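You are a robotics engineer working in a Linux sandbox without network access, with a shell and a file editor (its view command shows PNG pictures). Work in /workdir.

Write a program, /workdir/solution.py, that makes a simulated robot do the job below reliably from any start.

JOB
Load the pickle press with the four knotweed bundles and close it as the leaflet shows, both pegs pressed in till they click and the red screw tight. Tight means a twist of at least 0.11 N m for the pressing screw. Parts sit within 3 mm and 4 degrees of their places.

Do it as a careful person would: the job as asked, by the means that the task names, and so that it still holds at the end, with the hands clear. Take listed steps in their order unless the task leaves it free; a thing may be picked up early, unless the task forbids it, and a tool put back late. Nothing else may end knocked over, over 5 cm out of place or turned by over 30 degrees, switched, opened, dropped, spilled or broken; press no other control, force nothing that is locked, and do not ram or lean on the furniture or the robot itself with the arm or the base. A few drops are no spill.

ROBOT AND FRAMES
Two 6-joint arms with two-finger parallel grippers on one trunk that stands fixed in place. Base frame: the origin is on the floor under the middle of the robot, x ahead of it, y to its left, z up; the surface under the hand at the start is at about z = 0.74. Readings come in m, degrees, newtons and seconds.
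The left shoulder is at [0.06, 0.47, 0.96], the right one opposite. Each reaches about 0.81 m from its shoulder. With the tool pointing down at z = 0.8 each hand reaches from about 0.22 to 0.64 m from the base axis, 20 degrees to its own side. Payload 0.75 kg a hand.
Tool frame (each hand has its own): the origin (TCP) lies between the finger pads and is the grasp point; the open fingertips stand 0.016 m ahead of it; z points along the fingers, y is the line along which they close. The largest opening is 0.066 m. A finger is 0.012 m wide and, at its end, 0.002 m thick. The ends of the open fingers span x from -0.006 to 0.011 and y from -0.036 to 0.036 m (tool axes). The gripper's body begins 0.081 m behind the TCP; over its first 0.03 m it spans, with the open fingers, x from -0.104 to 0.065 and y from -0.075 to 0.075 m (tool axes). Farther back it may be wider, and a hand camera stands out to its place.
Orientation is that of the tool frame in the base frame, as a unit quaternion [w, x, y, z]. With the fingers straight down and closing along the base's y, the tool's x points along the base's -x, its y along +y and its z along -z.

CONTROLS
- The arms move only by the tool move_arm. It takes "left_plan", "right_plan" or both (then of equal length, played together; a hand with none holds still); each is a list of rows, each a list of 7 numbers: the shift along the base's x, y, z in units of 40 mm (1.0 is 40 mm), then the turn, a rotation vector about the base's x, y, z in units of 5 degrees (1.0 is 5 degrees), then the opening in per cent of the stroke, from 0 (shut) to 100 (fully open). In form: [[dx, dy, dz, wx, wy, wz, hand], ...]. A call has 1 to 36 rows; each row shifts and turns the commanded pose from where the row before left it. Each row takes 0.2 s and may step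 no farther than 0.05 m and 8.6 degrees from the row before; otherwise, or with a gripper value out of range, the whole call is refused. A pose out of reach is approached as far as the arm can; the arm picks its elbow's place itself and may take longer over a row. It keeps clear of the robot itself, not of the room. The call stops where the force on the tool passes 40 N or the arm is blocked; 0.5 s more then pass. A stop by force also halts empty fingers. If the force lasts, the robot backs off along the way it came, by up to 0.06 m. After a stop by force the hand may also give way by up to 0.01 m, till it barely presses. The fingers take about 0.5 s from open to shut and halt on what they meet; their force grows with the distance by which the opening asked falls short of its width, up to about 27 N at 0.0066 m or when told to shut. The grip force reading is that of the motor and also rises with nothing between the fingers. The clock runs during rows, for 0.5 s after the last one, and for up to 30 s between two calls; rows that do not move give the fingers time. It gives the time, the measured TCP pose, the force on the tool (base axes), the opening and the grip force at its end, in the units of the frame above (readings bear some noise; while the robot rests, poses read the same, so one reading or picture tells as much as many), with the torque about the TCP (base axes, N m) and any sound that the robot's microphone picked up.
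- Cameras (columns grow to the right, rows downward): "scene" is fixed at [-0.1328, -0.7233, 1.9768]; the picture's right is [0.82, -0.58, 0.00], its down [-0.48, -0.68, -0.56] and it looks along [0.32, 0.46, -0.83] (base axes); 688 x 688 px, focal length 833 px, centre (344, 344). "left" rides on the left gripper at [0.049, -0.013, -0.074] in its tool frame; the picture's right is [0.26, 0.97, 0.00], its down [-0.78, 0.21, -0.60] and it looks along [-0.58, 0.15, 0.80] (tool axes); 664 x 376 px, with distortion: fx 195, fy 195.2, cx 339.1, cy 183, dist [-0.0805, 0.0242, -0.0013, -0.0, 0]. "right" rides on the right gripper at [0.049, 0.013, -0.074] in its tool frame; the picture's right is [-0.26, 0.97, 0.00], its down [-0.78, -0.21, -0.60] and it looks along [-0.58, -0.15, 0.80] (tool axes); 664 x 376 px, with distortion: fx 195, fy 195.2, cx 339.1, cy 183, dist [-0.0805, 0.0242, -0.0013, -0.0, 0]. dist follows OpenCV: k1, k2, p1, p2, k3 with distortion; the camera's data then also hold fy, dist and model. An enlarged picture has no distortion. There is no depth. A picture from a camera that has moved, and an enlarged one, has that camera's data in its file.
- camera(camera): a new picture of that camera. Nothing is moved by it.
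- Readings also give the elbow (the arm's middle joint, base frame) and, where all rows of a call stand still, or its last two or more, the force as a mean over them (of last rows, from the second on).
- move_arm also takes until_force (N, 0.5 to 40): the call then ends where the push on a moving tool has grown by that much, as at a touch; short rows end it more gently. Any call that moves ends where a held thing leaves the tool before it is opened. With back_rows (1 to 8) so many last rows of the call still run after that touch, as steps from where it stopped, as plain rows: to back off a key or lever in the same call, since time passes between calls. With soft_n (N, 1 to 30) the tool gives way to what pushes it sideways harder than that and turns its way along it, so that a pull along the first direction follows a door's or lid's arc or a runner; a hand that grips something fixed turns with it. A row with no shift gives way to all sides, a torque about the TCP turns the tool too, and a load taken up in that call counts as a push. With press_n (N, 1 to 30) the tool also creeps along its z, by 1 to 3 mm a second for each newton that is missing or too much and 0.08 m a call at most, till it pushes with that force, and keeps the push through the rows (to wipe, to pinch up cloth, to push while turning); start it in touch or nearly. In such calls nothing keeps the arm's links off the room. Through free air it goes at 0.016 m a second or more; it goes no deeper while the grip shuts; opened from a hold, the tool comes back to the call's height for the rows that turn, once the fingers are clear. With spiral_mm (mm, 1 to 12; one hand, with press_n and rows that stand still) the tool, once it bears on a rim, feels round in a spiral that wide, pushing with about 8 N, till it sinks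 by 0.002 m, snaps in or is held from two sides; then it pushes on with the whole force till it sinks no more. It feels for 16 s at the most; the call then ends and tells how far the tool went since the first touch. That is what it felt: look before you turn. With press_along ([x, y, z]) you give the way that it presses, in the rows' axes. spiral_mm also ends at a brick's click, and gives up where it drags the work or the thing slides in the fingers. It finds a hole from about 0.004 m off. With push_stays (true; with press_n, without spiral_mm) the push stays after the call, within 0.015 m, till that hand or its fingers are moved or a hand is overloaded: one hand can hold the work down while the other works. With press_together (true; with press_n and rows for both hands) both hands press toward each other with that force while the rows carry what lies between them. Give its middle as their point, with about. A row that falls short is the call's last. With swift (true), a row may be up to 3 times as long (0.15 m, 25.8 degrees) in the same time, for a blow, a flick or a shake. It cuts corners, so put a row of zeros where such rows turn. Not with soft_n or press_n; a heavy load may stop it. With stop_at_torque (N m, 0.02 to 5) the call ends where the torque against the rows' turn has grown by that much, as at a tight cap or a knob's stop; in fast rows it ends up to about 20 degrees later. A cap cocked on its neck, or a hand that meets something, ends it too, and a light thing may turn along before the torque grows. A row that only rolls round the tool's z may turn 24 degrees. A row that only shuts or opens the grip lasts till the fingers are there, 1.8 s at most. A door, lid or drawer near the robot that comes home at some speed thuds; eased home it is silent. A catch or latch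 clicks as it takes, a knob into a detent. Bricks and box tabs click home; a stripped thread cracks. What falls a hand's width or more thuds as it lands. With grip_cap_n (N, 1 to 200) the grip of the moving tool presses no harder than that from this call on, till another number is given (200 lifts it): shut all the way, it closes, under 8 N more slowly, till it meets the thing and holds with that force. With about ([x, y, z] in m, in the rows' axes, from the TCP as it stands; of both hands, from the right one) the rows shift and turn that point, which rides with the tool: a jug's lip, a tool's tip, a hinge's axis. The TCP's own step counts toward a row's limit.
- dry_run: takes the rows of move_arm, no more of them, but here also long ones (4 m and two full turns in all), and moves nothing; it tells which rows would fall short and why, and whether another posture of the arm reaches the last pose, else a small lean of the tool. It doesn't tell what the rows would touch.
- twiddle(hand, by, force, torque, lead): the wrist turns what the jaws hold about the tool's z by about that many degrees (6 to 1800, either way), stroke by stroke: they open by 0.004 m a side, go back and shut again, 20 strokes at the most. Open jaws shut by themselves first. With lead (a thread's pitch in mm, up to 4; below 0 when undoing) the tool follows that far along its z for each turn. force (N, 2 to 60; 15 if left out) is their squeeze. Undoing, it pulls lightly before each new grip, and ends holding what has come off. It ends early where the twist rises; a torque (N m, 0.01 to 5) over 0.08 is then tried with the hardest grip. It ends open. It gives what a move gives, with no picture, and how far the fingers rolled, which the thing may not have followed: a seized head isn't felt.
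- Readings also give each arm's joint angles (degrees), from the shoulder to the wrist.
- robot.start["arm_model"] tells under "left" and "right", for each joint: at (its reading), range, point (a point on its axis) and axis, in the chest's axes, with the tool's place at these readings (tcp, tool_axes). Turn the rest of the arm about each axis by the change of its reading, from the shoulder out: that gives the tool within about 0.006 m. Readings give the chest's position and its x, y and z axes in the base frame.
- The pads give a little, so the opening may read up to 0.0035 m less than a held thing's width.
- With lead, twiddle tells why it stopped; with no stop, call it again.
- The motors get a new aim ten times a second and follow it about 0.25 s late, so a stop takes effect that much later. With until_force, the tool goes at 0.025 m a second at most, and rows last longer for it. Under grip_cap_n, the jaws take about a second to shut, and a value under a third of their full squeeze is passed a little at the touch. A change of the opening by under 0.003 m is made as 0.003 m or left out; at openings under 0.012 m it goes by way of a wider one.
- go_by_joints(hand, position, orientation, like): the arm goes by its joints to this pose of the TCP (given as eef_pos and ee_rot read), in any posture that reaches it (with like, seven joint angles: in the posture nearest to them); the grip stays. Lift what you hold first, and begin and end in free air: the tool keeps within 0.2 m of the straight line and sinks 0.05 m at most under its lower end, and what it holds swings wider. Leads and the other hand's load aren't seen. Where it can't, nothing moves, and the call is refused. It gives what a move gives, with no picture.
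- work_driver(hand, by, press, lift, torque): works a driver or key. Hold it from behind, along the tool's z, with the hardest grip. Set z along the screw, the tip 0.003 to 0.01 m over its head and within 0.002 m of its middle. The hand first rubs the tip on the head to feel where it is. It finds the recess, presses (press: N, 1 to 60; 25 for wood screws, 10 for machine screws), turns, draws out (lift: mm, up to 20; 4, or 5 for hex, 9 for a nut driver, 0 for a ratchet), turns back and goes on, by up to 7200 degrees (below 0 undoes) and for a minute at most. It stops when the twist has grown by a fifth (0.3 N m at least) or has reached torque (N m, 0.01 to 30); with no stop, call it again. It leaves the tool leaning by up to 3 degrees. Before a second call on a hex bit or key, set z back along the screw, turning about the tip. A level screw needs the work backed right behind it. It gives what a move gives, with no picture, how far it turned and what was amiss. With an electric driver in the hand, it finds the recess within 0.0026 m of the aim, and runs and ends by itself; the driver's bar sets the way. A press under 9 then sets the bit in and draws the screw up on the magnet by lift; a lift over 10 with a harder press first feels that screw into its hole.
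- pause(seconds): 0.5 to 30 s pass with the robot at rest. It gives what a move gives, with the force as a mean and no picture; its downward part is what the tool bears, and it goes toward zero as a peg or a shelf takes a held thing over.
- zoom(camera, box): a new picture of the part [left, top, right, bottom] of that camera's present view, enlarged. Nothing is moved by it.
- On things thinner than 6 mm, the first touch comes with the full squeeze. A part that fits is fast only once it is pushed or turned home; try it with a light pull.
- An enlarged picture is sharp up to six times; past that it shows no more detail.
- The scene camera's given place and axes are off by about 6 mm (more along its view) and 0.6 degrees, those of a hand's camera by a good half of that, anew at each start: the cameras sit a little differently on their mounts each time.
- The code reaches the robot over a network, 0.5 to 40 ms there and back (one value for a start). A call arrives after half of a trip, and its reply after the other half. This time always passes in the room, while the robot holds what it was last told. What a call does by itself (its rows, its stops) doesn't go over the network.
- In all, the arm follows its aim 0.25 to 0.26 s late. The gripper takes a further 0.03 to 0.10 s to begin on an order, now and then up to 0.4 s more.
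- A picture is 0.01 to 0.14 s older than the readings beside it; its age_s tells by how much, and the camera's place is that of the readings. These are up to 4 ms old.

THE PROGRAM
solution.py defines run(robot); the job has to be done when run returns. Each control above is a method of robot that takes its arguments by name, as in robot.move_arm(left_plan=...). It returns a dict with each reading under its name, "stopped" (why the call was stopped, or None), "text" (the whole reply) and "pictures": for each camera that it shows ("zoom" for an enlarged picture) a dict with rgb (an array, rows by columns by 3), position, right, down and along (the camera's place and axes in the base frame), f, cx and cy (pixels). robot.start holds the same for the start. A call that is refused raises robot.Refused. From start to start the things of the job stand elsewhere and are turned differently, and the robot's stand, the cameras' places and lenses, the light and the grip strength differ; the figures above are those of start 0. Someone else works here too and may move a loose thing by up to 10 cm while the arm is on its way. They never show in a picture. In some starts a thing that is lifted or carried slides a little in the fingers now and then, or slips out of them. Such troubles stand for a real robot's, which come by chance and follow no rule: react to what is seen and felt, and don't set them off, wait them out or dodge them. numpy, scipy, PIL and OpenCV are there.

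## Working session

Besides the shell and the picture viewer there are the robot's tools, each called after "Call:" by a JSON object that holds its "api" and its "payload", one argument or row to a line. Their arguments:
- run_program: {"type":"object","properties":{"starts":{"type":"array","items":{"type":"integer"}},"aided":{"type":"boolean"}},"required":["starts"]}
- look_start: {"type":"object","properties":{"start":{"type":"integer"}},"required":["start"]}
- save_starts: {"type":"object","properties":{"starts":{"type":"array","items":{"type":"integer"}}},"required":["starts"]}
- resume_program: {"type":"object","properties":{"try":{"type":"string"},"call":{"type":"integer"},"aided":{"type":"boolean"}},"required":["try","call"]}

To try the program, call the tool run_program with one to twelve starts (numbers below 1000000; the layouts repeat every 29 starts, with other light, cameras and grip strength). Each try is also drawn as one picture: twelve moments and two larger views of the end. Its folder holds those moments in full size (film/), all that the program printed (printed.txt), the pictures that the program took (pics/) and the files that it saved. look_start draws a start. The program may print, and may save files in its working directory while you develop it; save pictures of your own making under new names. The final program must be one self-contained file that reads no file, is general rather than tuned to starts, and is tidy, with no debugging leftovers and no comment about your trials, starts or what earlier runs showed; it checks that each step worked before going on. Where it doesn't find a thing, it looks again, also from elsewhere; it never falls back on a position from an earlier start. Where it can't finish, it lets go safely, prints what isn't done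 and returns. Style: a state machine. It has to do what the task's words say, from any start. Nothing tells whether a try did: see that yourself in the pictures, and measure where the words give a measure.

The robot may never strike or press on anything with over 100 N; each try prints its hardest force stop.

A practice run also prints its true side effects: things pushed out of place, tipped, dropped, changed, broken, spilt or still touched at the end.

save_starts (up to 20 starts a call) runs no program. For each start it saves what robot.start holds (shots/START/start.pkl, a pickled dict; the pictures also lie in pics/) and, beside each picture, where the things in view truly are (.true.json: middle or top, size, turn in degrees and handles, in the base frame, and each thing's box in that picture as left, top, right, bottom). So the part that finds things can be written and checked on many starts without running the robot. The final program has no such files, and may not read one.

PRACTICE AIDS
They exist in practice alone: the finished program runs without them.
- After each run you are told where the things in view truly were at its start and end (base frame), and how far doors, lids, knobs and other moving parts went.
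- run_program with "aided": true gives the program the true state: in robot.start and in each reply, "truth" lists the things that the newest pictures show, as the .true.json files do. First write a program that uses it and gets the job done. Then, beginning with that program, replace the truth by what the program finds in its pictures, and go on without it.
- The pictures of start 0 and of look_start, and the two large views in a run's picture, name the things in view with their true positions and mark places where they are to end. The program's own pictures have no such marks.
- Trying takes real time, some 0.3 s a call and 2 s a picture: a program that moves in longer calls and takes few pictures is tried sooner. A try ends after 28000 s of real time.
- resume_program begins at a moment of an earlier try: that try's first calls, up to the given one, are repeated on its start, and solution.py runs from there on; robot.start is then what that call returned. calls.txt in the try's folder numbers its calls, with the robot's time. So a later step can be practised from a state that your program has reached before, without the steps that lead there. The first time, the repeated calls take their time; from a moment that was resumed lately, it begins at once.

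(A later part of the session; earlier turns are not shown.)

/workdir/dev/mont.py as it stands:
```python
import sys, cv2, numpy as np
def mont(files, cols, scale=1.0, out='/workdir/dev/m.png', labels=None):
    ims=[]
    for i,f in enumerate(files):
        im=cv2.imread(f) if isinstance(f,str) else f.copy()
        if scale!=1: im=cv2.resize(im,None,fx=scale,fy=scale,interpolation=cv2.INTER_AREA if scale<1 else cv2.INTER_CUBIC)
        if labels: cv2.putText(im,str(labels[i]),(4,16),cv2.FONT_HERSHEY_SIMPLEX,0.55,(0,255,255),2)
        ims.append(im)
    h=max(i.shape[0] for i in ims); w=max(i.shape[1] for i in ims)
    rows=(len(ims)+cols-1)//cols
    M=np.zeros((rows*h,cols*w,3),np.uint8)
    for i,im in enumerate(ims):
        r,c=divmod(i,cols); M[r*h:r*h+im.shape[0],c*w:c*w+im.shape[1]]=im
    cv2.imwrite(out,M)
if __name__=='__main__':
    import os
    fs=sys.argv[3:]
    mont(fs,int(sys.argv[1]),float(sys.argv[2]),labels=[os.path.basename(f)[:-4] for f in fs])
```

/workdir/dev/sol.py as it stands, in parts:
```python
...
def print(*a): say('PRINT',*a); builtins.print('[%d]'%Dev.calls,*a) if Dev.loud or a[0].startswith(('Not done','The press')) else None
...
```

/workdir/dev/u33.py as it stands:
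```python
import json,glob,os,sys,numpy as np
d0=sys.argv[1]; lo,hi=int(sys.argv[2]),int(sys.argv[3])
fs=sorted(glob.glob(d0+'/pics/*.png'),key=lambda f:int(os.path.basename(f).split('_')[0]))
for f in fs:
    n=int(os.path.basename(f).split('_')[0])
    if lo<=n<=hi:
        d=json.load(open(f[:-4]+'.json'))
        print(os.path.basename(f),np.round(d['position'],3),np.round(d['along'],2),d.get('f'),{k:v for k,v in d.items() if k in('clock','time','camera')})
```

```bash
cd /workdir; python3 dev/u33.py runs/091_start191 640 760 | cut -c1-110
```

```text
640_zoom.png [ 0.428 -0.036  0.928] [ 0.01  0.95 -0.3 ] 689.8 {}
641_zoom.png [ 0.428 -0.036  0.927] [ 0.01  0.95 -0.3 ] 556.8 {}
642_zoom.png [ 0.428 -0.036  0.927] [ 0.01  0.95 -0.3 ] 508.2 {}
643_zoom.png [ 0.428 -0.036  0.927] [ 0.01  0.95 -0.3 ] 881.2 {}
645_zoom.png [ 0.256 -0.083  0.988] [ 0.6   0.72 -0.35] 399.8 {}
646_zoom.png [ 0.256 -0.083  0.988] [ 0.6   0.72 -0.35] 1101.9 {}
647_zoom.png [ 0.256 -0.083  0.988] [ 0.6   0.72 -0.35] 1119.7 {}
651_zoom.png [0.454 0.201 0.891] [-0.65 -0.65 -0.4 ] 337.6 {}
652_zoom.png [0.454 0.201 0.891] [-0.65 -0.65 -0.4 ] 425.1 {}
655_zoom.png [0.424 0.196 0.846] [-0.64 -0.67 -0.39] 346.4 {}
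660_zoom.png [0.407 0.188 0.824] [-0.62 -0.68 -0.39] 276.5 {}
663_zoom.png [0.405 0.189 0.844] [-0.63 -0.68 -0.38] 275.7 {}
666_zoom.png [0.476 0.163 0.854] [ 0.59 -0.06 -0.8 ] 262.1 {}
668_zoom.png [0.477 0.162 0.842] [ 0.59 -0.07 -0.81] 262.2 {}
673_zoom.png [0.477 0.165 0.851] [ 0.57 -0.08 -0.82] 263.3 {}
675_zoom.png [0.473 0.115 0.856] [ 0.57 -0.09 -0.81] 263.3 {}
677_zoom.png [0.474 0.116 0.843] [ 0.57 -0.09 -0.81] 264.3 {}
686_zoom.png [0.533 0.179 0.884] [-0.3  -0.6  -0.75] 379.7 {}
687_zoom.png [0.533 0.179 0.884] [-0.3  -0.6  -0.75] 427.7 {}
691_zoom.png [0.54  0.166 0.848] [-0.28 -0.62 -0.73] 345.9 {}
695_zoom.png [0.548 0.152 0.826] [-0.29 -0.61 -0.73] 284.7 {}
698_zoom.png [0.546 0.153 0.843] [-0.3  -0.6  -0.74] 281.3 {}
700_zoom.png [ 0.333 -0.125  0.97 ] [ 0.33  0.93 -0.15] 490.8 {}
703_zoom.png [0.323 0.125 1.026] [ 0.65  0.46 -0.6 ] 346.4 {}
707_zoom.png [0.334 0.118 0.904] [ 0.66  0.45 -0.6 ] 270.3 {}
708_zoom.png [ 0.334 -0.123  0.971] [ 0.33  0.93 -0.15] 475.1 {}
709_zoom.png [ 0.334 -0.123  0.971] [ 0.33  0.93 -0.15] 1147.5 {}
710_zoom.png [ 0.334 -0.123  0.971] [ 0.33  0.93 -0.15] 1130.3 {}
711_zoom.png [0.334 0.118 0.903] [ 0.66  0.45 -0.6 ] 245.4 {}
713_zoom.png [0.336 0.12  0.897] [ 0.67  0.42 -0.61] 268.1 {}
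714_zoom.png [ 0.334 -0.123  0.971] [ 0.33  0.93 -0.15] 478.4 {}
715_zoom.png [ 0.334 -0.123  0.971] [ 0.33  0.93 -0.15] 1139.4 {}
716_zoom.png [0.336 0.12  0.897] [ 0.67  0.42 -0.61] 236.7 {}
724_zoom.png [0.344 0.222 0.938] [ 0.67  0.43 -0.61] 268.1 {}
726_zoom.png [ 0.429 -0.124  0.973] [-0.01  0.99 -0.11] 494.0 {}
728_zoom.png [0.333 0.12  1.035] [ 0.66  0.43 -0.61] 352.7 {}
733_zoom.png [0.335 0.119 0.906] [ 0.66  0.43 -0.61] 269.1 {}
734_zoom.png [ 0.429 -0.123  0.973] [-0.01  0.99 -0.11] 484.5 {}
735_zoom.png [ 0.429 -0.123  0.973] [-0.01  0.99 -0.11] 1130.3 {}
736_zoom.png [ 0.429 -0.123  0.973] [-0.01  0.99 -0.11] 1130.3 {}
737_zoom.png [0.335 0.119 0.906] [ 0.66  0.43 -0.61] 253.6 {}
746_zoom.png [0.342 0.223 0.94 ] [ 0.66  0.42 -0.62] 269.1 {}
748_zoom.png [ 0.427 -0.124  0.977] [-0.   1.  -0.1] 497.5 {}
750_zoom.png [0.334 0.12  1.037] [ 0.67  0.42 -0.62] 352.7 {}
754_zoom.png [0.335 0.118 0.907] [ 0.67  0.43 -0.61] 270.1 {}
755_zoom.png [ 0.428 -0.123  0.978] [-0.    1.   -0.09] 497.8 {}
756_zoom.png [ 0.428 -0.123  0.978] [-0.    1.   -0.09] 1125.7 {}
757_zoom.png [ 0.428 -0.123  0.978] [-0.    1.   -0.09] 1125.7 {}
758_zoom.png [0.335 0.118 0.907] [ 0.67  0.43 -0.61] 260.4 {}
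```

```bash
cd /workdir; P=runs/091_start191/pics; python3 dev/mont.py 3 0.7 $P/703_zoom.png $P/707_zoom.png $P/708_zoom.png $P/709_zoom.png $P/713_zoom.png $P/716_zoom.png $P/714_zoom.png $P/724_zoom.png $P/728_zoom.png
```

```text
(no output)
```

View /workdir/dev/m.png

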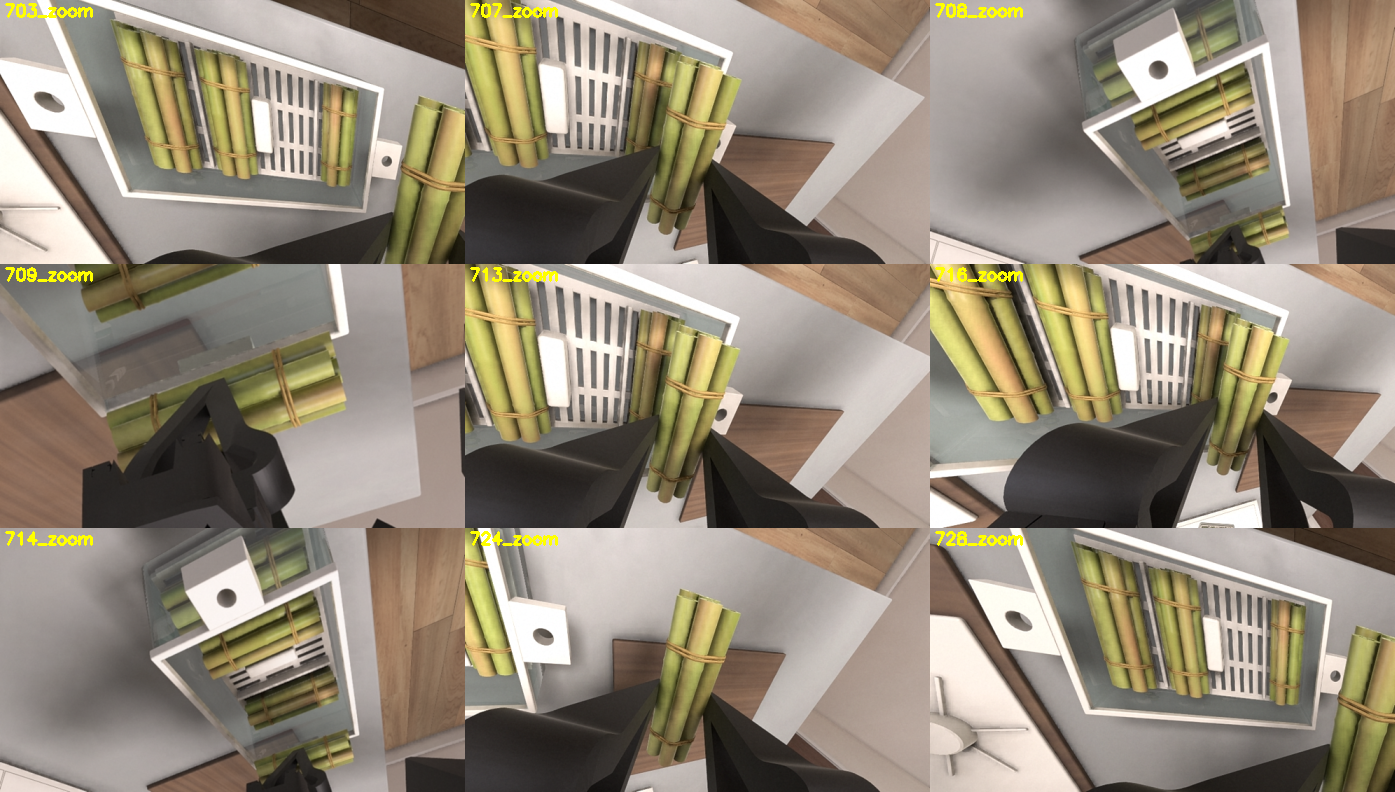

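```bash
cd /workdir; cat > solution.py <<'E'
def run(robot):
    for cam in ("left", "right"):
        r = robot.camera(camera=cam)
        for t in r["truth"]:
            if "bundle" in t["name"] and "board" not in t["name"] or "tub" in t["name"] or "grid" in t["name"]:
                print(cam, {k: v for k, v in t.items() if k not in ("box", "size", "handles")})
    print({k: r[k] for k in r if k.startswith("left") })
E
python3 dev/u33.py runs/091_start197 300 700 | awk '{print}' | grep -E "\-(0\.9[0-9]|1\. +)\]" | cut -c1-100
```

```text
451_zoom.png [0.458 0.086 1.012] [-0.06  0.41 -0.91] 362.5 {}
454_zoom.png [0.399 0.07  0.935] [-0.06  0.42 -0.91] 252.8 {}
458_zoom.png [0.399 0.07  0.934] [-0.06  0.42 -0.91] 224.6 {}
632_zoom.png [ 0.579 -0.225  0.9  ] [-0.12  0.05 -0.99] 615.8 {}
633_zoom.png [ 0.579 -0.225  0.9  ] [-0.12  0.05 -0.99] 800.7 {}
637_zoom.png [ 0.599 -0.206  0.872] [-0.13  0.02 -0.99] 703.8 {}
641_zoom.png [ 0.607 -0.194  0.849] [-0.12  0.01 -0.99] 569.4 {}
644_zoom.png [ 0.607 -0.194  0.866] [-0.14  0.   -0.99] 560.6 {}
```

Call:
{"api": "resume_program", "payload": {
  "try": "091_start191",
  "call": 671,
  "aided": true
}}

```text
start 191: the program ran to its end; ended at 1040 s after 2 calls; force stops 0; side effects: pickle bundle2 is still touched; picture: runs/092_start191/film.png
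truly, at the start (base frame, m): pickle press tub middle [0.509, 0.115, 0.773], turned 34.0 degrees; drain grid middle [0.51, 0.316, 0.761], turned 0.0 degrees; knotweed bundle middle [0.429, 0.438, 0.762], turned 2.0 degrees; knotweed bundle middle [0.483, 0.443, 0.762], turned -2.0 degrees; knotweed bundle middle [0.537, 0.439, 0.762], turned 1.0 degrees; knotweed bundle middle [0.648, 0.352, 0.754], turned -162.0 degrees; pressing plate middle [0.468, -0.081, 0.758], turned 3.0 degrees; pickle press lid middle [0.474, -0.201, 0.761], turned 3.0 degrees; locking peg middle [0.356, -0.282, 0.751], turned 133.0 degrees; locking peg middle [0.456, -0.275, 0.758], turned 82.0 degrees; pressing screw middle [0.584, -0.412, 0.753], turned 14.0 degrees; pickle press board middle [0.473, -0.185, 0.754], turned -87.0 degrees; knotweed bundle board middle [0.51, 0.378, 0.744], turned -90.0 degrees
truly, at the end (base frame, m): pickle press tub middle [0.379, 0.113, 0.773], turned 87.0 degrees; drain grid middle [0.379, 0.111, 0.757], turned 87.0 degrees; knotweed bundle middle [0.381, 0.172, 0.761], turned -93.0 degrees; knotweed bundle middle [0.377, 0.05, 0.762], turned 86.0 degrees; knotweed bundle middle [0.383, 0.171, 0.788], turned 88.0 degrees; knotweed bundle middle [0.378, 0.089, 0.762], turned -93.0 degrees; pressing plate middle [0.468, -0.081, 0.758], turned 3.0 degrees; pickle press lid middle [0.474, -0.201, 0.761], turned 3.0 degrees; locking peg middle [0.356, -0.282, 0.751], turned 133.0 degrees; locking peg middle [0.456, -0.275, 0.758], turned 82.0 degrees; pressing screw middle [0.584, -0.412, 0.753], turned 14.0 degrees; knotweed bundle board middle [0.51, 0.378, 0.744], turned -90.0 degrees; pickle press board middle [0.473, -0.185, 0.754], turned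 -87.0 degrees; pickle press leaflet middle [0.775, 0.11, 0.873], turned -90.0 degrees
left {'name': 'pickle press tub', 'centre': [0.379, 0.113, 0.773], 'yaw': 87.0, 'tilt': 0, 'foot_top_z': [0.74, 0.806]}
left {'name': 'drain grid', 'centre': [0.379, 0.111, 0.757], 'yaw': 87.0, 'tilt': 0, 'foot_top_z': [0.744, 0.77]}
left {'name': 'knotweed bundle', 'centre': [0.381, 0.172, 0.761], 'yaw': -93.0, 'tilt': 1, 'foot_top_z': [0.747, 0.775]}
left {'name': 'knotweed bundle', 'centre': [0.377, 0.05, 0.762], 'yaw': 86.0, 'tilt': 0, 'foot_top_z': [0.748, 0.775]}
left {'name': 'knotweed bundle', 'centre': [0.383, 0.171, 0.788], 'yaw': 88.0, 'tilt': 56, 'foot_top_z': [0.768, 0.808]}
left {'name': 'knotweed bundle', 'centre': [0.378, 0.089, 0.762], 'yaw': -93.0, 'tilt': 57, 'foot_top_z': [0.742, 0.782]}
right {'name': 'pickle press tub', 'centre': [0.379, 0.113, 0.773], 'yaw': 87.0, 'tilt': 0, 'foot_top_z': [0.74, 0.806]}
right {'name': 'drain grid', 'centre': [0.379, 0.111, 0.757], 'yaw': 87.0, 'tilt': 0, 'foot_top_z': [0.744, 0.77]}
right {'name': 'knotweed bundle', 'centre': [0.381, 0.172, 0.761], 'yaw': -93.0, 'tilt': 1, 'foot_top_z': [0.747, 0.775]}
right {'name': 'knotweed bundle', 'centre': [0.377, 0.05, 0.762], 'yaw': 86.0, 'tilt': 0, 'foot_top_z': [0.748, 0.775]}
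right {'name': 'knotweed bundle', 'centre': [0.383, 0.171, 0.788], 'yaw': 88.0, 'tilt': 56, 'foot_top_z': [0.768, 0.808]}
right {'name': 'knotweed bundle', 'centre': [0.378, 0.089, 0.762], 'yaw': -93.0, 'tilt': 57, 'foot_top_z': [0.742, 0.782]}
{}
```

```bash
cd /workdir; cp dev/final_v9.py solution.py; python3 dev/u33.py runs/091_start191 300 665 | awk '{k=$2$3$4$5; if (k!=p) print; p=k}' | cut -c1-75 | sed 's/_zoom.png//; s/{}//' | paste - - | column -t -s$'\t' | head -70
```

```text
bash: column: command not found
```

```bash
cd /workdir; python3 dev/u33.py runs/091_start191 300 665 | tr -d '[]' | awk '{k=sprintf("%.2f %.2f %.2f",$2,$3,$4); if (k!=p) printf "%s(%s) ", substr($1,1,3), k; p=k}'; echo; ls runs/091_start191/pics | grep -v zoom | head
```

```text
303(0.42 0.10 0.90) 306(0.43 -0.12 0.97) 313(0.53 0.48 0.92) 316(0.51 0.48 0.88) 322(0.51 0.48 0.85) 325(0.51 0.48 0.87) 328(0.34 -0.10 0.97) 330(0.34 0.13 0.93) 334(0.32 0.08 0.91) 335(0.34 -0.09 0.97) 338(0.32 0.08 0.91) 343(0.32 0.08 0.85) 344(0.34 -0.09 0.97) 347(0.32 0.08 0.85) 352(0.32 0.08 0.84) 353(0.34 -0.09 0.97) 356(0.32 0.08 0.84) 360(0.34 -0.09 0.97) 363(0.32 0.08 0.84) 368(0.32 0.11 0.91) 370(0.34 -0.09 0.97) 375(0.53 0.39 0.90) 379(0.53 0.39 0.86) 385(0.54 0.39 0.83) 388(0.54 0.38 0.86) 390(0.34 -0.10 0.95) 394(0.42 0.13 0.93) 398(0.42 0.13 0.92) 399(0.34 -0.10 0.95) 401(0.42 0.13 0.92) 403(0.42 0.13 0.91) 404(0.34 -0.10 0.95) 406(0.42 0.13 0.91) 410(0.42 0.13 0.87) 411(0.34 -0.10 0.95) 413(0.42 0.13 0.87) 415(0.42 0.13 0.86) 416(0.34 -0.10 0.95) 418(0.42 0.13 0.86) 423(0.41 0.13 0.90) 425(0.34 -0.10 0.95) 431(0.65 0.32 0.91) 435(0.66 0.32 0.87) 439(0.66 0.31 0.83) 443(0.66 0.31 0.85) 445(0.33 -0.13 0.95) 448(0.41 0.09 0.93) 453(0.34 -0.13 0.95) 455(0.41 0.09 0.93) 459(0.41 0.09 0.88) 460(0.34 -0.13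 0.95) 462(0.41 0.09 0.88) 466(0.41 0.09 0.87) 467(0.34 -0.13 0.95) 469(0.41 0.09 0.87) 472(0.34 -0.13 0.95) 474(0.41 0.09 0.87) 478(0.40 0.09 0.91) 480(0.34 -0.13 0.95) 484(0.33 0.19 1.02) 486(0.33 0.20 1.02) 494(0.28 0.19 0.95) 501(0.29 0.11 0.91) 504(0.30 0.12 0.87) 509(0.30 0.12 0.84) 512(0.29 0.12 0.91) 516(-0.66 1.13 1.77) 531(0.43 -0.06 1.03) 543(0.32 0.25 0.98) 551(0.36 0.10 0.99) 559(0.44 0.25 0.99) 567(0.30 -0.18 1.01) 578(0.23 0.37 0.99) 586(0.45 -0.25 1.01) 595(0.44 -0.32 0.99) 607(0.46 0.38 0.97) 613(-0.66 1.13 1.77) 625(0.43 -0.04 0.93) 645(0.26 -0.08 0.99) 651(0.45 0.20 0.89) 655(0.42 0.20 0.85) 660(0.41 0.19 0.82) 663(0.41 0.19 0.84) 
000_left.json
000_left.png
000_right.json
000_right.png
000_scene.json
000_scene.png
```

```bash
cd /workdir; P=runs/091_start191/pics; f(){ for n in "$@"; do while [ ! -f $P/${n}_zoom.png ]; do n=$((n+1)); done; echo $P/${n}_zoom.png; done; }; python3 dev/mont.py 4 0.52 $(f 368 423 478 480 484 486 494 501 504 509 512 535 629 645 651 660)
```

```text
(no output)
```

View /workdir/dev/m.png

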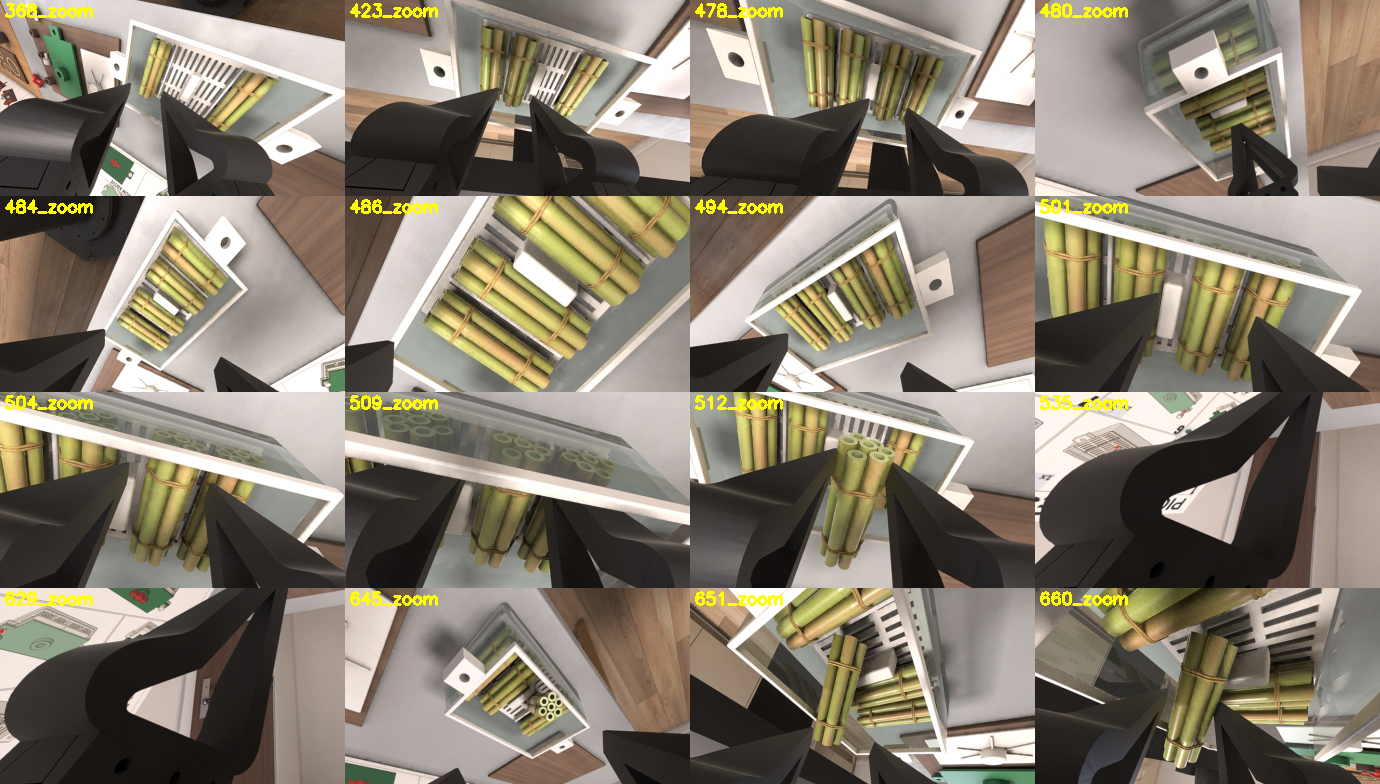

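```bash
cd /workdir; for s in 197 195; do python3 dev/u33.py runs/091_start$s 250 640 | tr -d '[]' | awk '{k=sprintf("%.2f %.2f %.2f",$2,$3,$4); if (k!=p) printf "%s(%s) ", substr($1,1,3), k; p=k}'; echo; echo; done
```

```text
251(0.54 0.35 0.86) 253(0.19 0.04 0.99) 255(0.40 0.05 1.05) 258(0.40 0.05 0.91) 259(0.19 0.04 0.99) 262(0.40 0.05 0.91) 267(0.40 0.05 0.90) 268(0.19 0.04 0.99) 271(0.40 0.05 0.90) 276(0.40 0.05 0.85) 277(0.19 0.04 0.99) 280(0.40 0.05 0.85) 287(0.19 0.04 0.99) 290(0.40 0.05 0.85) 294(0.19 0.04 0.99) 297(0.40 0.05 0.85) 302(0.40 0.06 0.85) 303(0.19 0.04 0.98) 306(0.40 0.06 0.85) 312(0.40 0.20 0.93) 314(0.14 0.11 0.95) 316(0.40 0.06 1.04) 320(0.40 0.06 0.91) 321(0.14 0.11 0.95) 325(0.40 0.06 0.91) 328(0.40 0.05 0.90) 329(0.14 0.11 0.95) 332(0.40 0.05 0.90) 338(0.40 0.05 0.86) 339(0.14 0.11 0.95) 342(0.40 0.05 0.86) 345(0.40 0.05 0.85) 346(0.14 0.11 0.95) 348(0.14 0.11 0.94) 349(0.40 0.05 0.85) 355(0.14 0.11 0.94) 358(0.40 0.05 0.85) 364(0.14 0.11 0.94) 367(0.40 0.05 0.85) 373(0.42 0.05 0.89) 375(0.14 0.11 0.94) 381(0.34 0.52 0.91) 385(0.35 0.52 0.87) 391(0.35 0.52 0.84) 394(0.36 0.52 0.86) 396(0.29 -0.10 1.02) 399(0.45 0.16 0.93) 403(0.45 0.16 0.92) 404(0.29 -0.10 1.02) 406(0.45 0.16 0.92) 410(0.45 0.16 0.87) 411(0.29 -0.10 1.02) 413(0.45 0.16 0.87) 417(0.45 0.16 0.86) 418(0.29 -0.10 1.02) 420(0.45 0.16 0.86) 425(0.45 0.17 0.93) 427(0.29 -0.10 1.02) 433(0.66 0.34 0.91) 438(0.66 0.34 0.87) 444(0.66 0.33 0.85) 447(0.66 0.33 0.87) 449(0.17 0.11 0.94) 451(0.46 0.09 1.01) 454(0.40 0.07 0.94) 455(0.17 0.11 0.94) 458(0.40 0.07 0.93) 464(0.17 0.11 0.94) 466(0.40 0.07 0.93) 470(0.40 0.06 0.89) 471(0.17 0.11 0.94) 473(0.40 0.06 0.89) 477(0.40 0.06 0.88) 478(0.17 0.11 0.94) 480(0.40 0.06 0.88) 484(0.41 0.07 0.92) 486(0.17 0.11 0.94) 492(0.32 -0.03 0.99) 503(0.44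 -0.23 0.86) 507(0.43 -0.22 0.82) 514(0.43 -0.20 0.80) 518(0.43 -0.20 0.82) 520(0.27 0.22 0.99) 524(0.37 0.01 0.88) 525(0.27 0.22 0.99) 527(0.37 0.01 0.88) 531(0.37 0.02 0.87) 532(0.27 0.22 0.99) 534(0.37 0.02 0.87) 539(0.38 0.01 0.86) 540(0.27 0.22 0.99) 543(0.38 0.01 0.86) 549(0.27 0.22 0.99) 551(0.38 0.01 0.86) 556(0.37 0.01 0.87) 557(0.27 0.22 0.99) 559(0.37 0.01 0.87) 565(0.37 0.01 0.84) 567(0.27 0.22 0.99) 568(0.37 0.02 0.84) 573(0.27 0.22 0.99) 574(0.37 0.02 0.83) 578(0.27 0.22 0.99) 579(0.37 0.01 0.83) 583(0.27 0.22 0.99) 584(0.37 0.01 0.83) 588(0.36 -0.01 0.89) 590(0.27 0.22 0.99) 596(0.44 -0.36 0.86) 599(0.43 -0.34 0.83) 604(0.44 -0.32 0.81) 607(0.44 -0.32 0.83) 609(0.27 0.22 0.99) 613(0.36 0.01 0.88) 614(0.27 0.22 0.99) 617(0.37 0.01 0.87) 618(0.27 0.22 0.99) 623(0.36 0.01 0.86) 624(0.28 0.22 0.99) 628(0.35 -0.02 0.89) 632(0.58 -0.23 0.90) 637(0.60 -0.21 0.87) 

251(0.39 0.08 0.86) 256(0.39 0.07 0.86) 257(0.31 -0.19 0.94) 260(0.39 0.07 0.86) 264(0.37 0.07 0.86) 265(0.31 -0.19 0.94) 268(0.37 0.07 0.86) 274(0.39 0.07 0.86) 275(0.31 -0.19 0.94) 278(0.39 0.07 0.86) 283(0.38 0.06 0.89) 286(0.31 -0.18 0.94) 294(0.50 0.36 0.90) 298(0.49 0.35 0.86) 303(0.48 0.35 0.83) 306(0.48 0.35 0.86) 308(0.32 -0.15 0.97) 311(0.41 0.14 0.94) 316(0.41 0.04 0.90) 317(0.32 -0.15 0.97) 320(0.41 0.04 0.90) 325(0.41 0.04 0.85) 326(0.32 -0.15 0.97) 329(0.41 0.04 0.85) 333(0.41 0.04 0.84) 334(0.32 -0.15 0.97) 337(0.41 0.04 0.84) 343(0.32 -0.15 0.97) 346(0.41 0.04 0.84) 351(0.41 0.07 0.87) 353(0.32 -0.15 0.97) 360(0.50 0.35 0.92) 364(0.50 0.35 0.88) 369(0.50 0.35 0.85) 372(0.50 0.35 0.87) 374(0.31 -0.16 0.95) 378(0.40 0.08 0.93) 382(0.41 0.08 0.92) 383(0.31 -0.16 0.95) 385(0.41 0.08 0.92) 389(0.41 0.08 0.87) 390(0.31 -0.16 0.95) 392(0.41 0.08 0.87) 395(0.41 0.08 0.86) 396(0.31 -0.16 0.95) 398(0.41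 0.08 0.86) 403(0.40 0.09 0.90) 405(0.31 -0.16 0.95) 410(0.55 0.49 0.92) 415(0.54 0.48 0.88) 423(0.54 0.48 0.85) 426(0.54 0.48 0.87) 428(0.30 -0.19 0.95) 430(0.32 0.01 1.00) 434(0.28 0.02 0.92) 435(0.30 -0.19 0.96) 438(0.28 0.02 0.92) 443(0.28 0.01 0.91) 444(0.30 -0.19 0.96) 446(0.28 0.01 0.91) 450(0.28 0.01 0.87) 451(0.31 -0.19 0.96) 453(0.28 0.01 0.87) 457(0.28 0.01 0.86) 458(0.31 -0.19 0.96) 460(0.28 0.01 0.86) 464(0.31 -0.19 0.96) 466(0.28 0.01 0.86) 470(0.33 0.01 0.90) 472(0.31 -0.19 0.96) 477(0.29 0.13 1.02) 489(0.48 -0.14 0.93) 492(0.47 -0.13 0.89) 496(0.47 -0.12 0.86) 499(0.47 -0.12 0.88) 501(0.29 0.23 0.92) 507(0.38 0.04 0.94) 508(0.29 0.23 0.92) 511(0.38 0.04 0.94) 515(0.38 0.05 0.93) 516(0.29 0.23 0.92) 517(0.29 0.24 0.92) 518(0.38 0.05 0.93) 520(0.38 0.04 0.92) 521(0.29 0.24 0.92) 523(0.38 0.04 0.92) 529(0.29 0.24 0.92) 531(0.38 0.04 0.92) 534(0.38 0.04 0.93) 535(0.29 0.24 0.92) 537(0.38 0.04 0.92) 544(0.38 0.04 0.90) 546(0.29 0.24 0.92) 547(0.38 0.04 0.89) 551(0.29 0.24 0.92) 552(0.38 0.04 0.89) 556(0.29 0.24 0.92) 557(0.38 0.04 0.89) 559(0.29 0.24 0.92) 560(0.38 0.04 0.89) 564(0.36 -0.03 0.95) 566(0.29 0.24 0.92) 572(0.39 -0.26 0.95) 576(0.45 -0.28 0.89) 581(0.46 -0.28 0.86) 584(0.46 -0.29 0.88) 586(0.43 0.23 0.93) 590(0.38 0.04 0.94) 591(0.43 0.23 0.93) 596(0.38 0.04 0.93) 597(0.43 0.23 0.93) 601(0.38 0.04 0.91) 602(0.43 0.23 0.93) 606(0.37 0.03 0.95) 612(0.61 -0.41 0.89) 616(0.59 -0.42 0.87) 621(0.60 -0.41 0.85) 624(0.60 -0.41 0.87) 626(0.41 0.29 0.94) 629(0.24 -0.03 0.88) 633(0.26 0.10 0.87) 635(0.41 0.29 0.94) 638(0.26 0.10 0.87) 640(0.26 0.10 0.86) 
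```

```bash
cd /workdir; cat > dev/pic2call.py <<'E'
import sys,glob,os
d=sys.argv[1]
calls=[int(l.split()[0]) for l in open(d+'/calls.txt') if l.split()[-1]=='zoom']
pics=sorted(int(os.path.basename(f).split('_')[0]) for f in glob.glob(d+'/pics/*_zoom.png'))
m=dict(zip(pics,calls)); print(len(calls),len(pics),[(p,m.get(int(p))) for p in sys.argv[2:]])
E
python3 dev/pic2call.py runs/091_start197 492 503 588 628; python3 dev/pic2call.py runs/091_start195 477 489 564 606; P=runs/091_start197/pics; Q=runs/091_start195/pics; ls $P | grep -E "^(49[2-9]|50[0-2]).*png" | tr '\n' ' '; ls $Q | grep -E "^(47[7-9]|48[0-8]).*png" | tr '\n' ' '; python3 dev/mont.py 2 1 $P/492_zoom.png $P/493_zoom.png $Q/477_zoom.png $Q/478_zoom.png
```

```text
416 416 [('492', 447), ('503', 458), ('588', 540), ('628', 578)]
369 369 [('477', 432), ('489', 444), ('564', 517), ('606', 557)]
492_zoom.png 493_zoom.png 494_zoom.png 495_zoom.png 496_zoom.png 497_zoom.png 498_zoom.png 499_zoom.png 500_zoom.png 477_zoom.png 478_zoom.png 479_zoom.png 480_zoom.png 481_zoom.png 482_zoom.png 483_zoom.png 484_zoom.png 485_zoom.png 
```

View /workdir/dev/m.png

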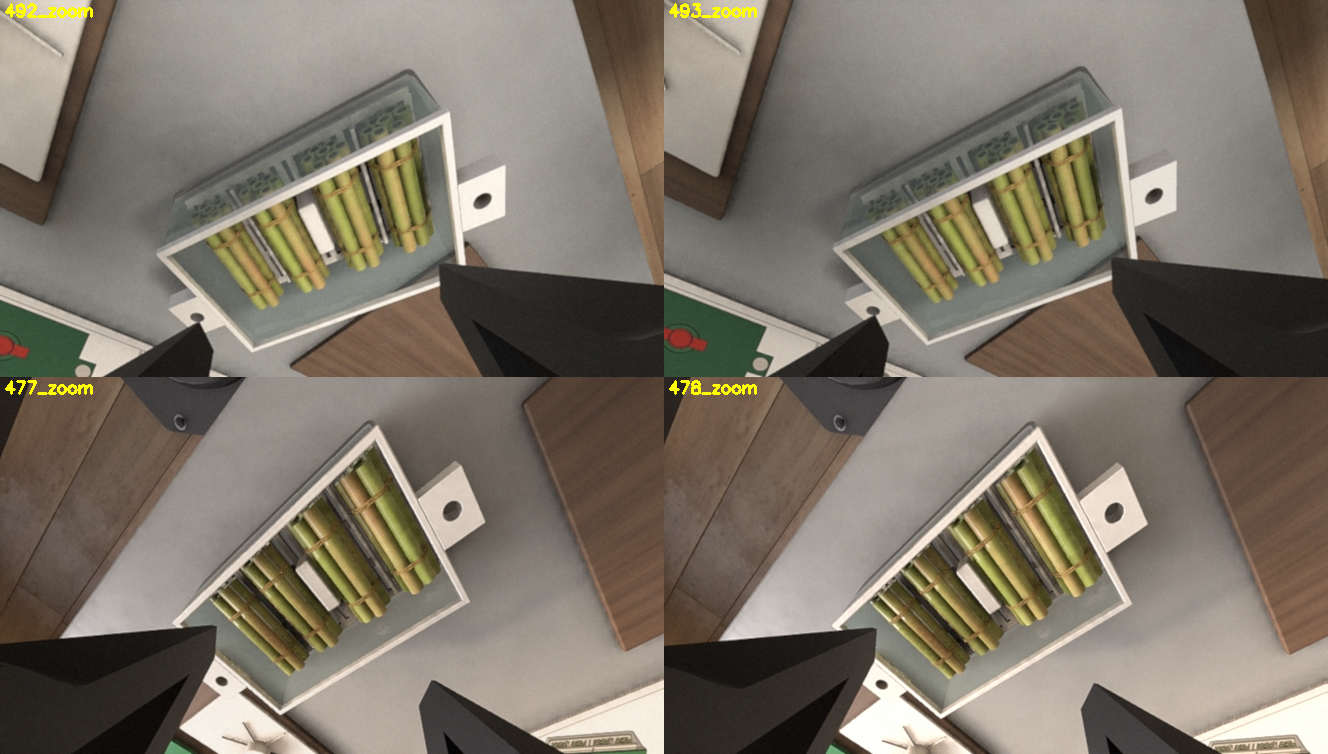

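```bash
cd /workdir; cat > solution.py <<'E'
import numpy as np
def run(robot):
    seen = {}
    for cam in ("left", "right", "scene"):
        for t in robot.camera(camera=cam)["truth"]:
            seen[(t["name"], tuple(t["centre"]))] = t
    tub = [t for t in seen.values() if t["name"].endswith("tub")][0]
    a = np.radians(tub["yaw"]); R = np.array([[np.cos(a), np.sin(a)], [-np.sin(a), np.cos(a)]])
    for t in seen.values():
        if t["name"].split()[-1] in ("bundle", "grid", "plate"):
            print(t["name"][-6:], (1000 * R @ np.subtract(t["centre"], tub["centre"])[:2]).round(1), t["centre"][2], t["yaw"], t["tilt"])
E
```

```text
(no output)
```

Call:
{"api": "resume_program", "payload": {
  "try": "091_start197",
  "call": 447,
  "aided": true
}}

```text
start 197: the program ran to its end; ended at 620 s after 3 calls; force stops 0; side effects: none; picture: runs/093_start197/film.png
truly, at the start (base frame, m): pickle press tub middle [0.434, 0.076, 0.773], turned 32.0 degrees; drain grid middle [0.46, 0.266, 0.761], turned 0.0 degrees; knotweed bundle middle [0.375, 0.437, 0.762], turned -175.0 degrees; knotweed bundle middle [0.433, 0.393, 0.762], turned -2.0 degrees; knotweed bundle middle [0.487, 0.389, 0.762], turned 1.0 degrees; knotweed bundle middle [0.609, 0.334, 0.758], turned -127.0 degrees; pressing plate middle [0.437, -0.112, 0.758], turned 4.0 degrees; pickle press lid middle [0.445, -0.232, 0.761], turned 4.0 degrees; locking peg middle [0.612, -0.179, 0.75], turned 48.0 degrees; locking peg middle [0.616, -0.37, 0.75], turned 114.0 degrees; pressing screw middle [0.405, -0.358, 0.761], turned 10.0 degrees; pickle press board middle [0.444, -0.216, 0.754], turned -86.0 degrees; knotweed bundle board middle [0.46, 0.328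, 0.744], turned -90.0 degrees
truly, at the end (base frame, m): pickle press tub middle [0.415, 0.087, 0.773], turned -22.0 degrees; drain grid middle [0.414, 0.087, 0.757], turned -22.0 degrees; knotweed bundle middle [0.435, 0.081, 0.762], turned 158.0 degrees; knotweed bundle middle [0.471, 0.066, 0.762], turned 156.0 degrees; knotweed bundle middle [0.358, 0.11, 0.762], turned -21.0 degrees; knotweed bundle middle [0.393, 0.096, 0.762], turned 159.0 degrees; pressing plate middle [0.437, -0.112, 0.758], turned 4.0 degrees; pickle press lid middle [0.445, -0.232, 0.761], turned 4.0 degrees; locking peg middle [0.612, -0.179, 0.75], turned 48.0 degrees; locking peg middle [0.616, -0.37, 0.75], turned 114.0 degrees; pressing screw middle [0.405, -0.358, 0.761], turned 10.0 degrees; pickle press board middle [0.444, -0.216, 0.754], turned -86.0 degrees; pickle press leaflet middle [0.725, 0.06, 0.873], turned -90.0 degrees; knotweed bundle board middle [0.46, 0.328, 0.744], turned -90.0 degrees
n grid [-0.9 -0.4] 0.757 -22.0 0
bundle [20.8  1.9] 0.762 158.0 0
bundle [59.8  1.5] 0.762 156.0 0
bundle [-61.5  -0. ] 0.762 -21.0 0
bundle [-23.8   0.1] 0.762 159.0 0
 plate [  94.9 -176.3] 0.758 4.0 0
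```

Call:
{"api": "resume_program", "payload": {
  "try": "091_start195",
  "call": 432,
  "aided": true
}}

```text
start 195: the program ran to its end; ended at 636 s after 3 calls; force stops 0; side effects: none; picture: runs/094_start195/film.png
truly, at the start (base frame, m): pickle press tub middle [0.485, 0.041, 0.773], turned 144.0 degrees; drain grid middle [0.438, 0.232, 0.761], turned -16.0 degrees; knotweed bundle middle [0.359, 0.468, 0.76], turned 21.0 degrees; knotweed bundle middle [0.429, 0.394, 0.762], turned 1.0 degrees; knotweed bundle middle [0.484, 0.393, 0.762], turned 4.0 degrees; knotweed bundle middle [0.579, 0.432, 0.759], turned 40.0 degrees; pressing plate middle [0.46, -0.139, 0.758], turned 0.0 degrees; pickle press lid middle [0.46, -0.259, 0.761], turned 0.0 degrees; locking peg middle [0.575, -0.346, 0.758], turned 142.0 degrees; locking peg middle [0.612, -0.226, 0.75], turned 90.0 degrees; pressing screw middle [0.433, -0.468, 0.753], turned 175.0 degrees; pickle press board middle [0.46, -0.243, 0.754], turned -90.0 degrees; knotweed bundle board middle [0.46, 0.331, 0.744], turned -87.0 degrees; pickle press leaflet middle [0.728, 0.048, 0.873], turned -90.0 degrees
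truly, at the end (base frame, m): pickle press tub middle [0.357, 0.047, 0.773], turned 88.0 degrees; drain grid middle [0.356, 0.048, 0.757], turned 88.0 degrees; knotweed bundle middle [0.359, 0.109, 0.762], turned -92.0 degrees; knotweed bundle middle [0.355, -0.014, 0.762], turned 88.0 degrees; knotweed bundle middle [0.357, 0.069, 0.762], turned 88.0 degrees; knotweed bundle middle [0.355, 0.023, 0.762], turned 89.0 degrees; pressing plate middle [0.46, -0.139, 0.758], turned 0.0 degrees; pickle press lid middle [0.46, -0.259, 0.761], turned 0.0 degrees; locking peg middle [0.575, -0.346, 0.758], turned 142.0 degrees; locking peg middle [0.612, -0.226, 0.75], turned 90.0 degrees; pressing screw middle [0.433, -0.468, 0.753], turned 175.0 degrees; knotweed bundle board middle [0.46, 0.331, 0.744], turned -87.0 degrees; pickle press leaflet middle [0.728, 0.048, 0.873], turned -90.0 degrees; pickle press board middle [0.46, -0.243, 0.754], turned -90.0 degrees
n grid [1. 1.] 0.757 88.0 0
bundle [62.   0.2] 0.762 -92.0 0
bundle [-61.   -0.1] 0.762 88.0 0
bundle [22.   0.8] 0.762 88.0 0
bundle [-24.1   1.2] 0.762 89.0 0
 plate [-182.3 -109.4] 0.758 0.0 0
```

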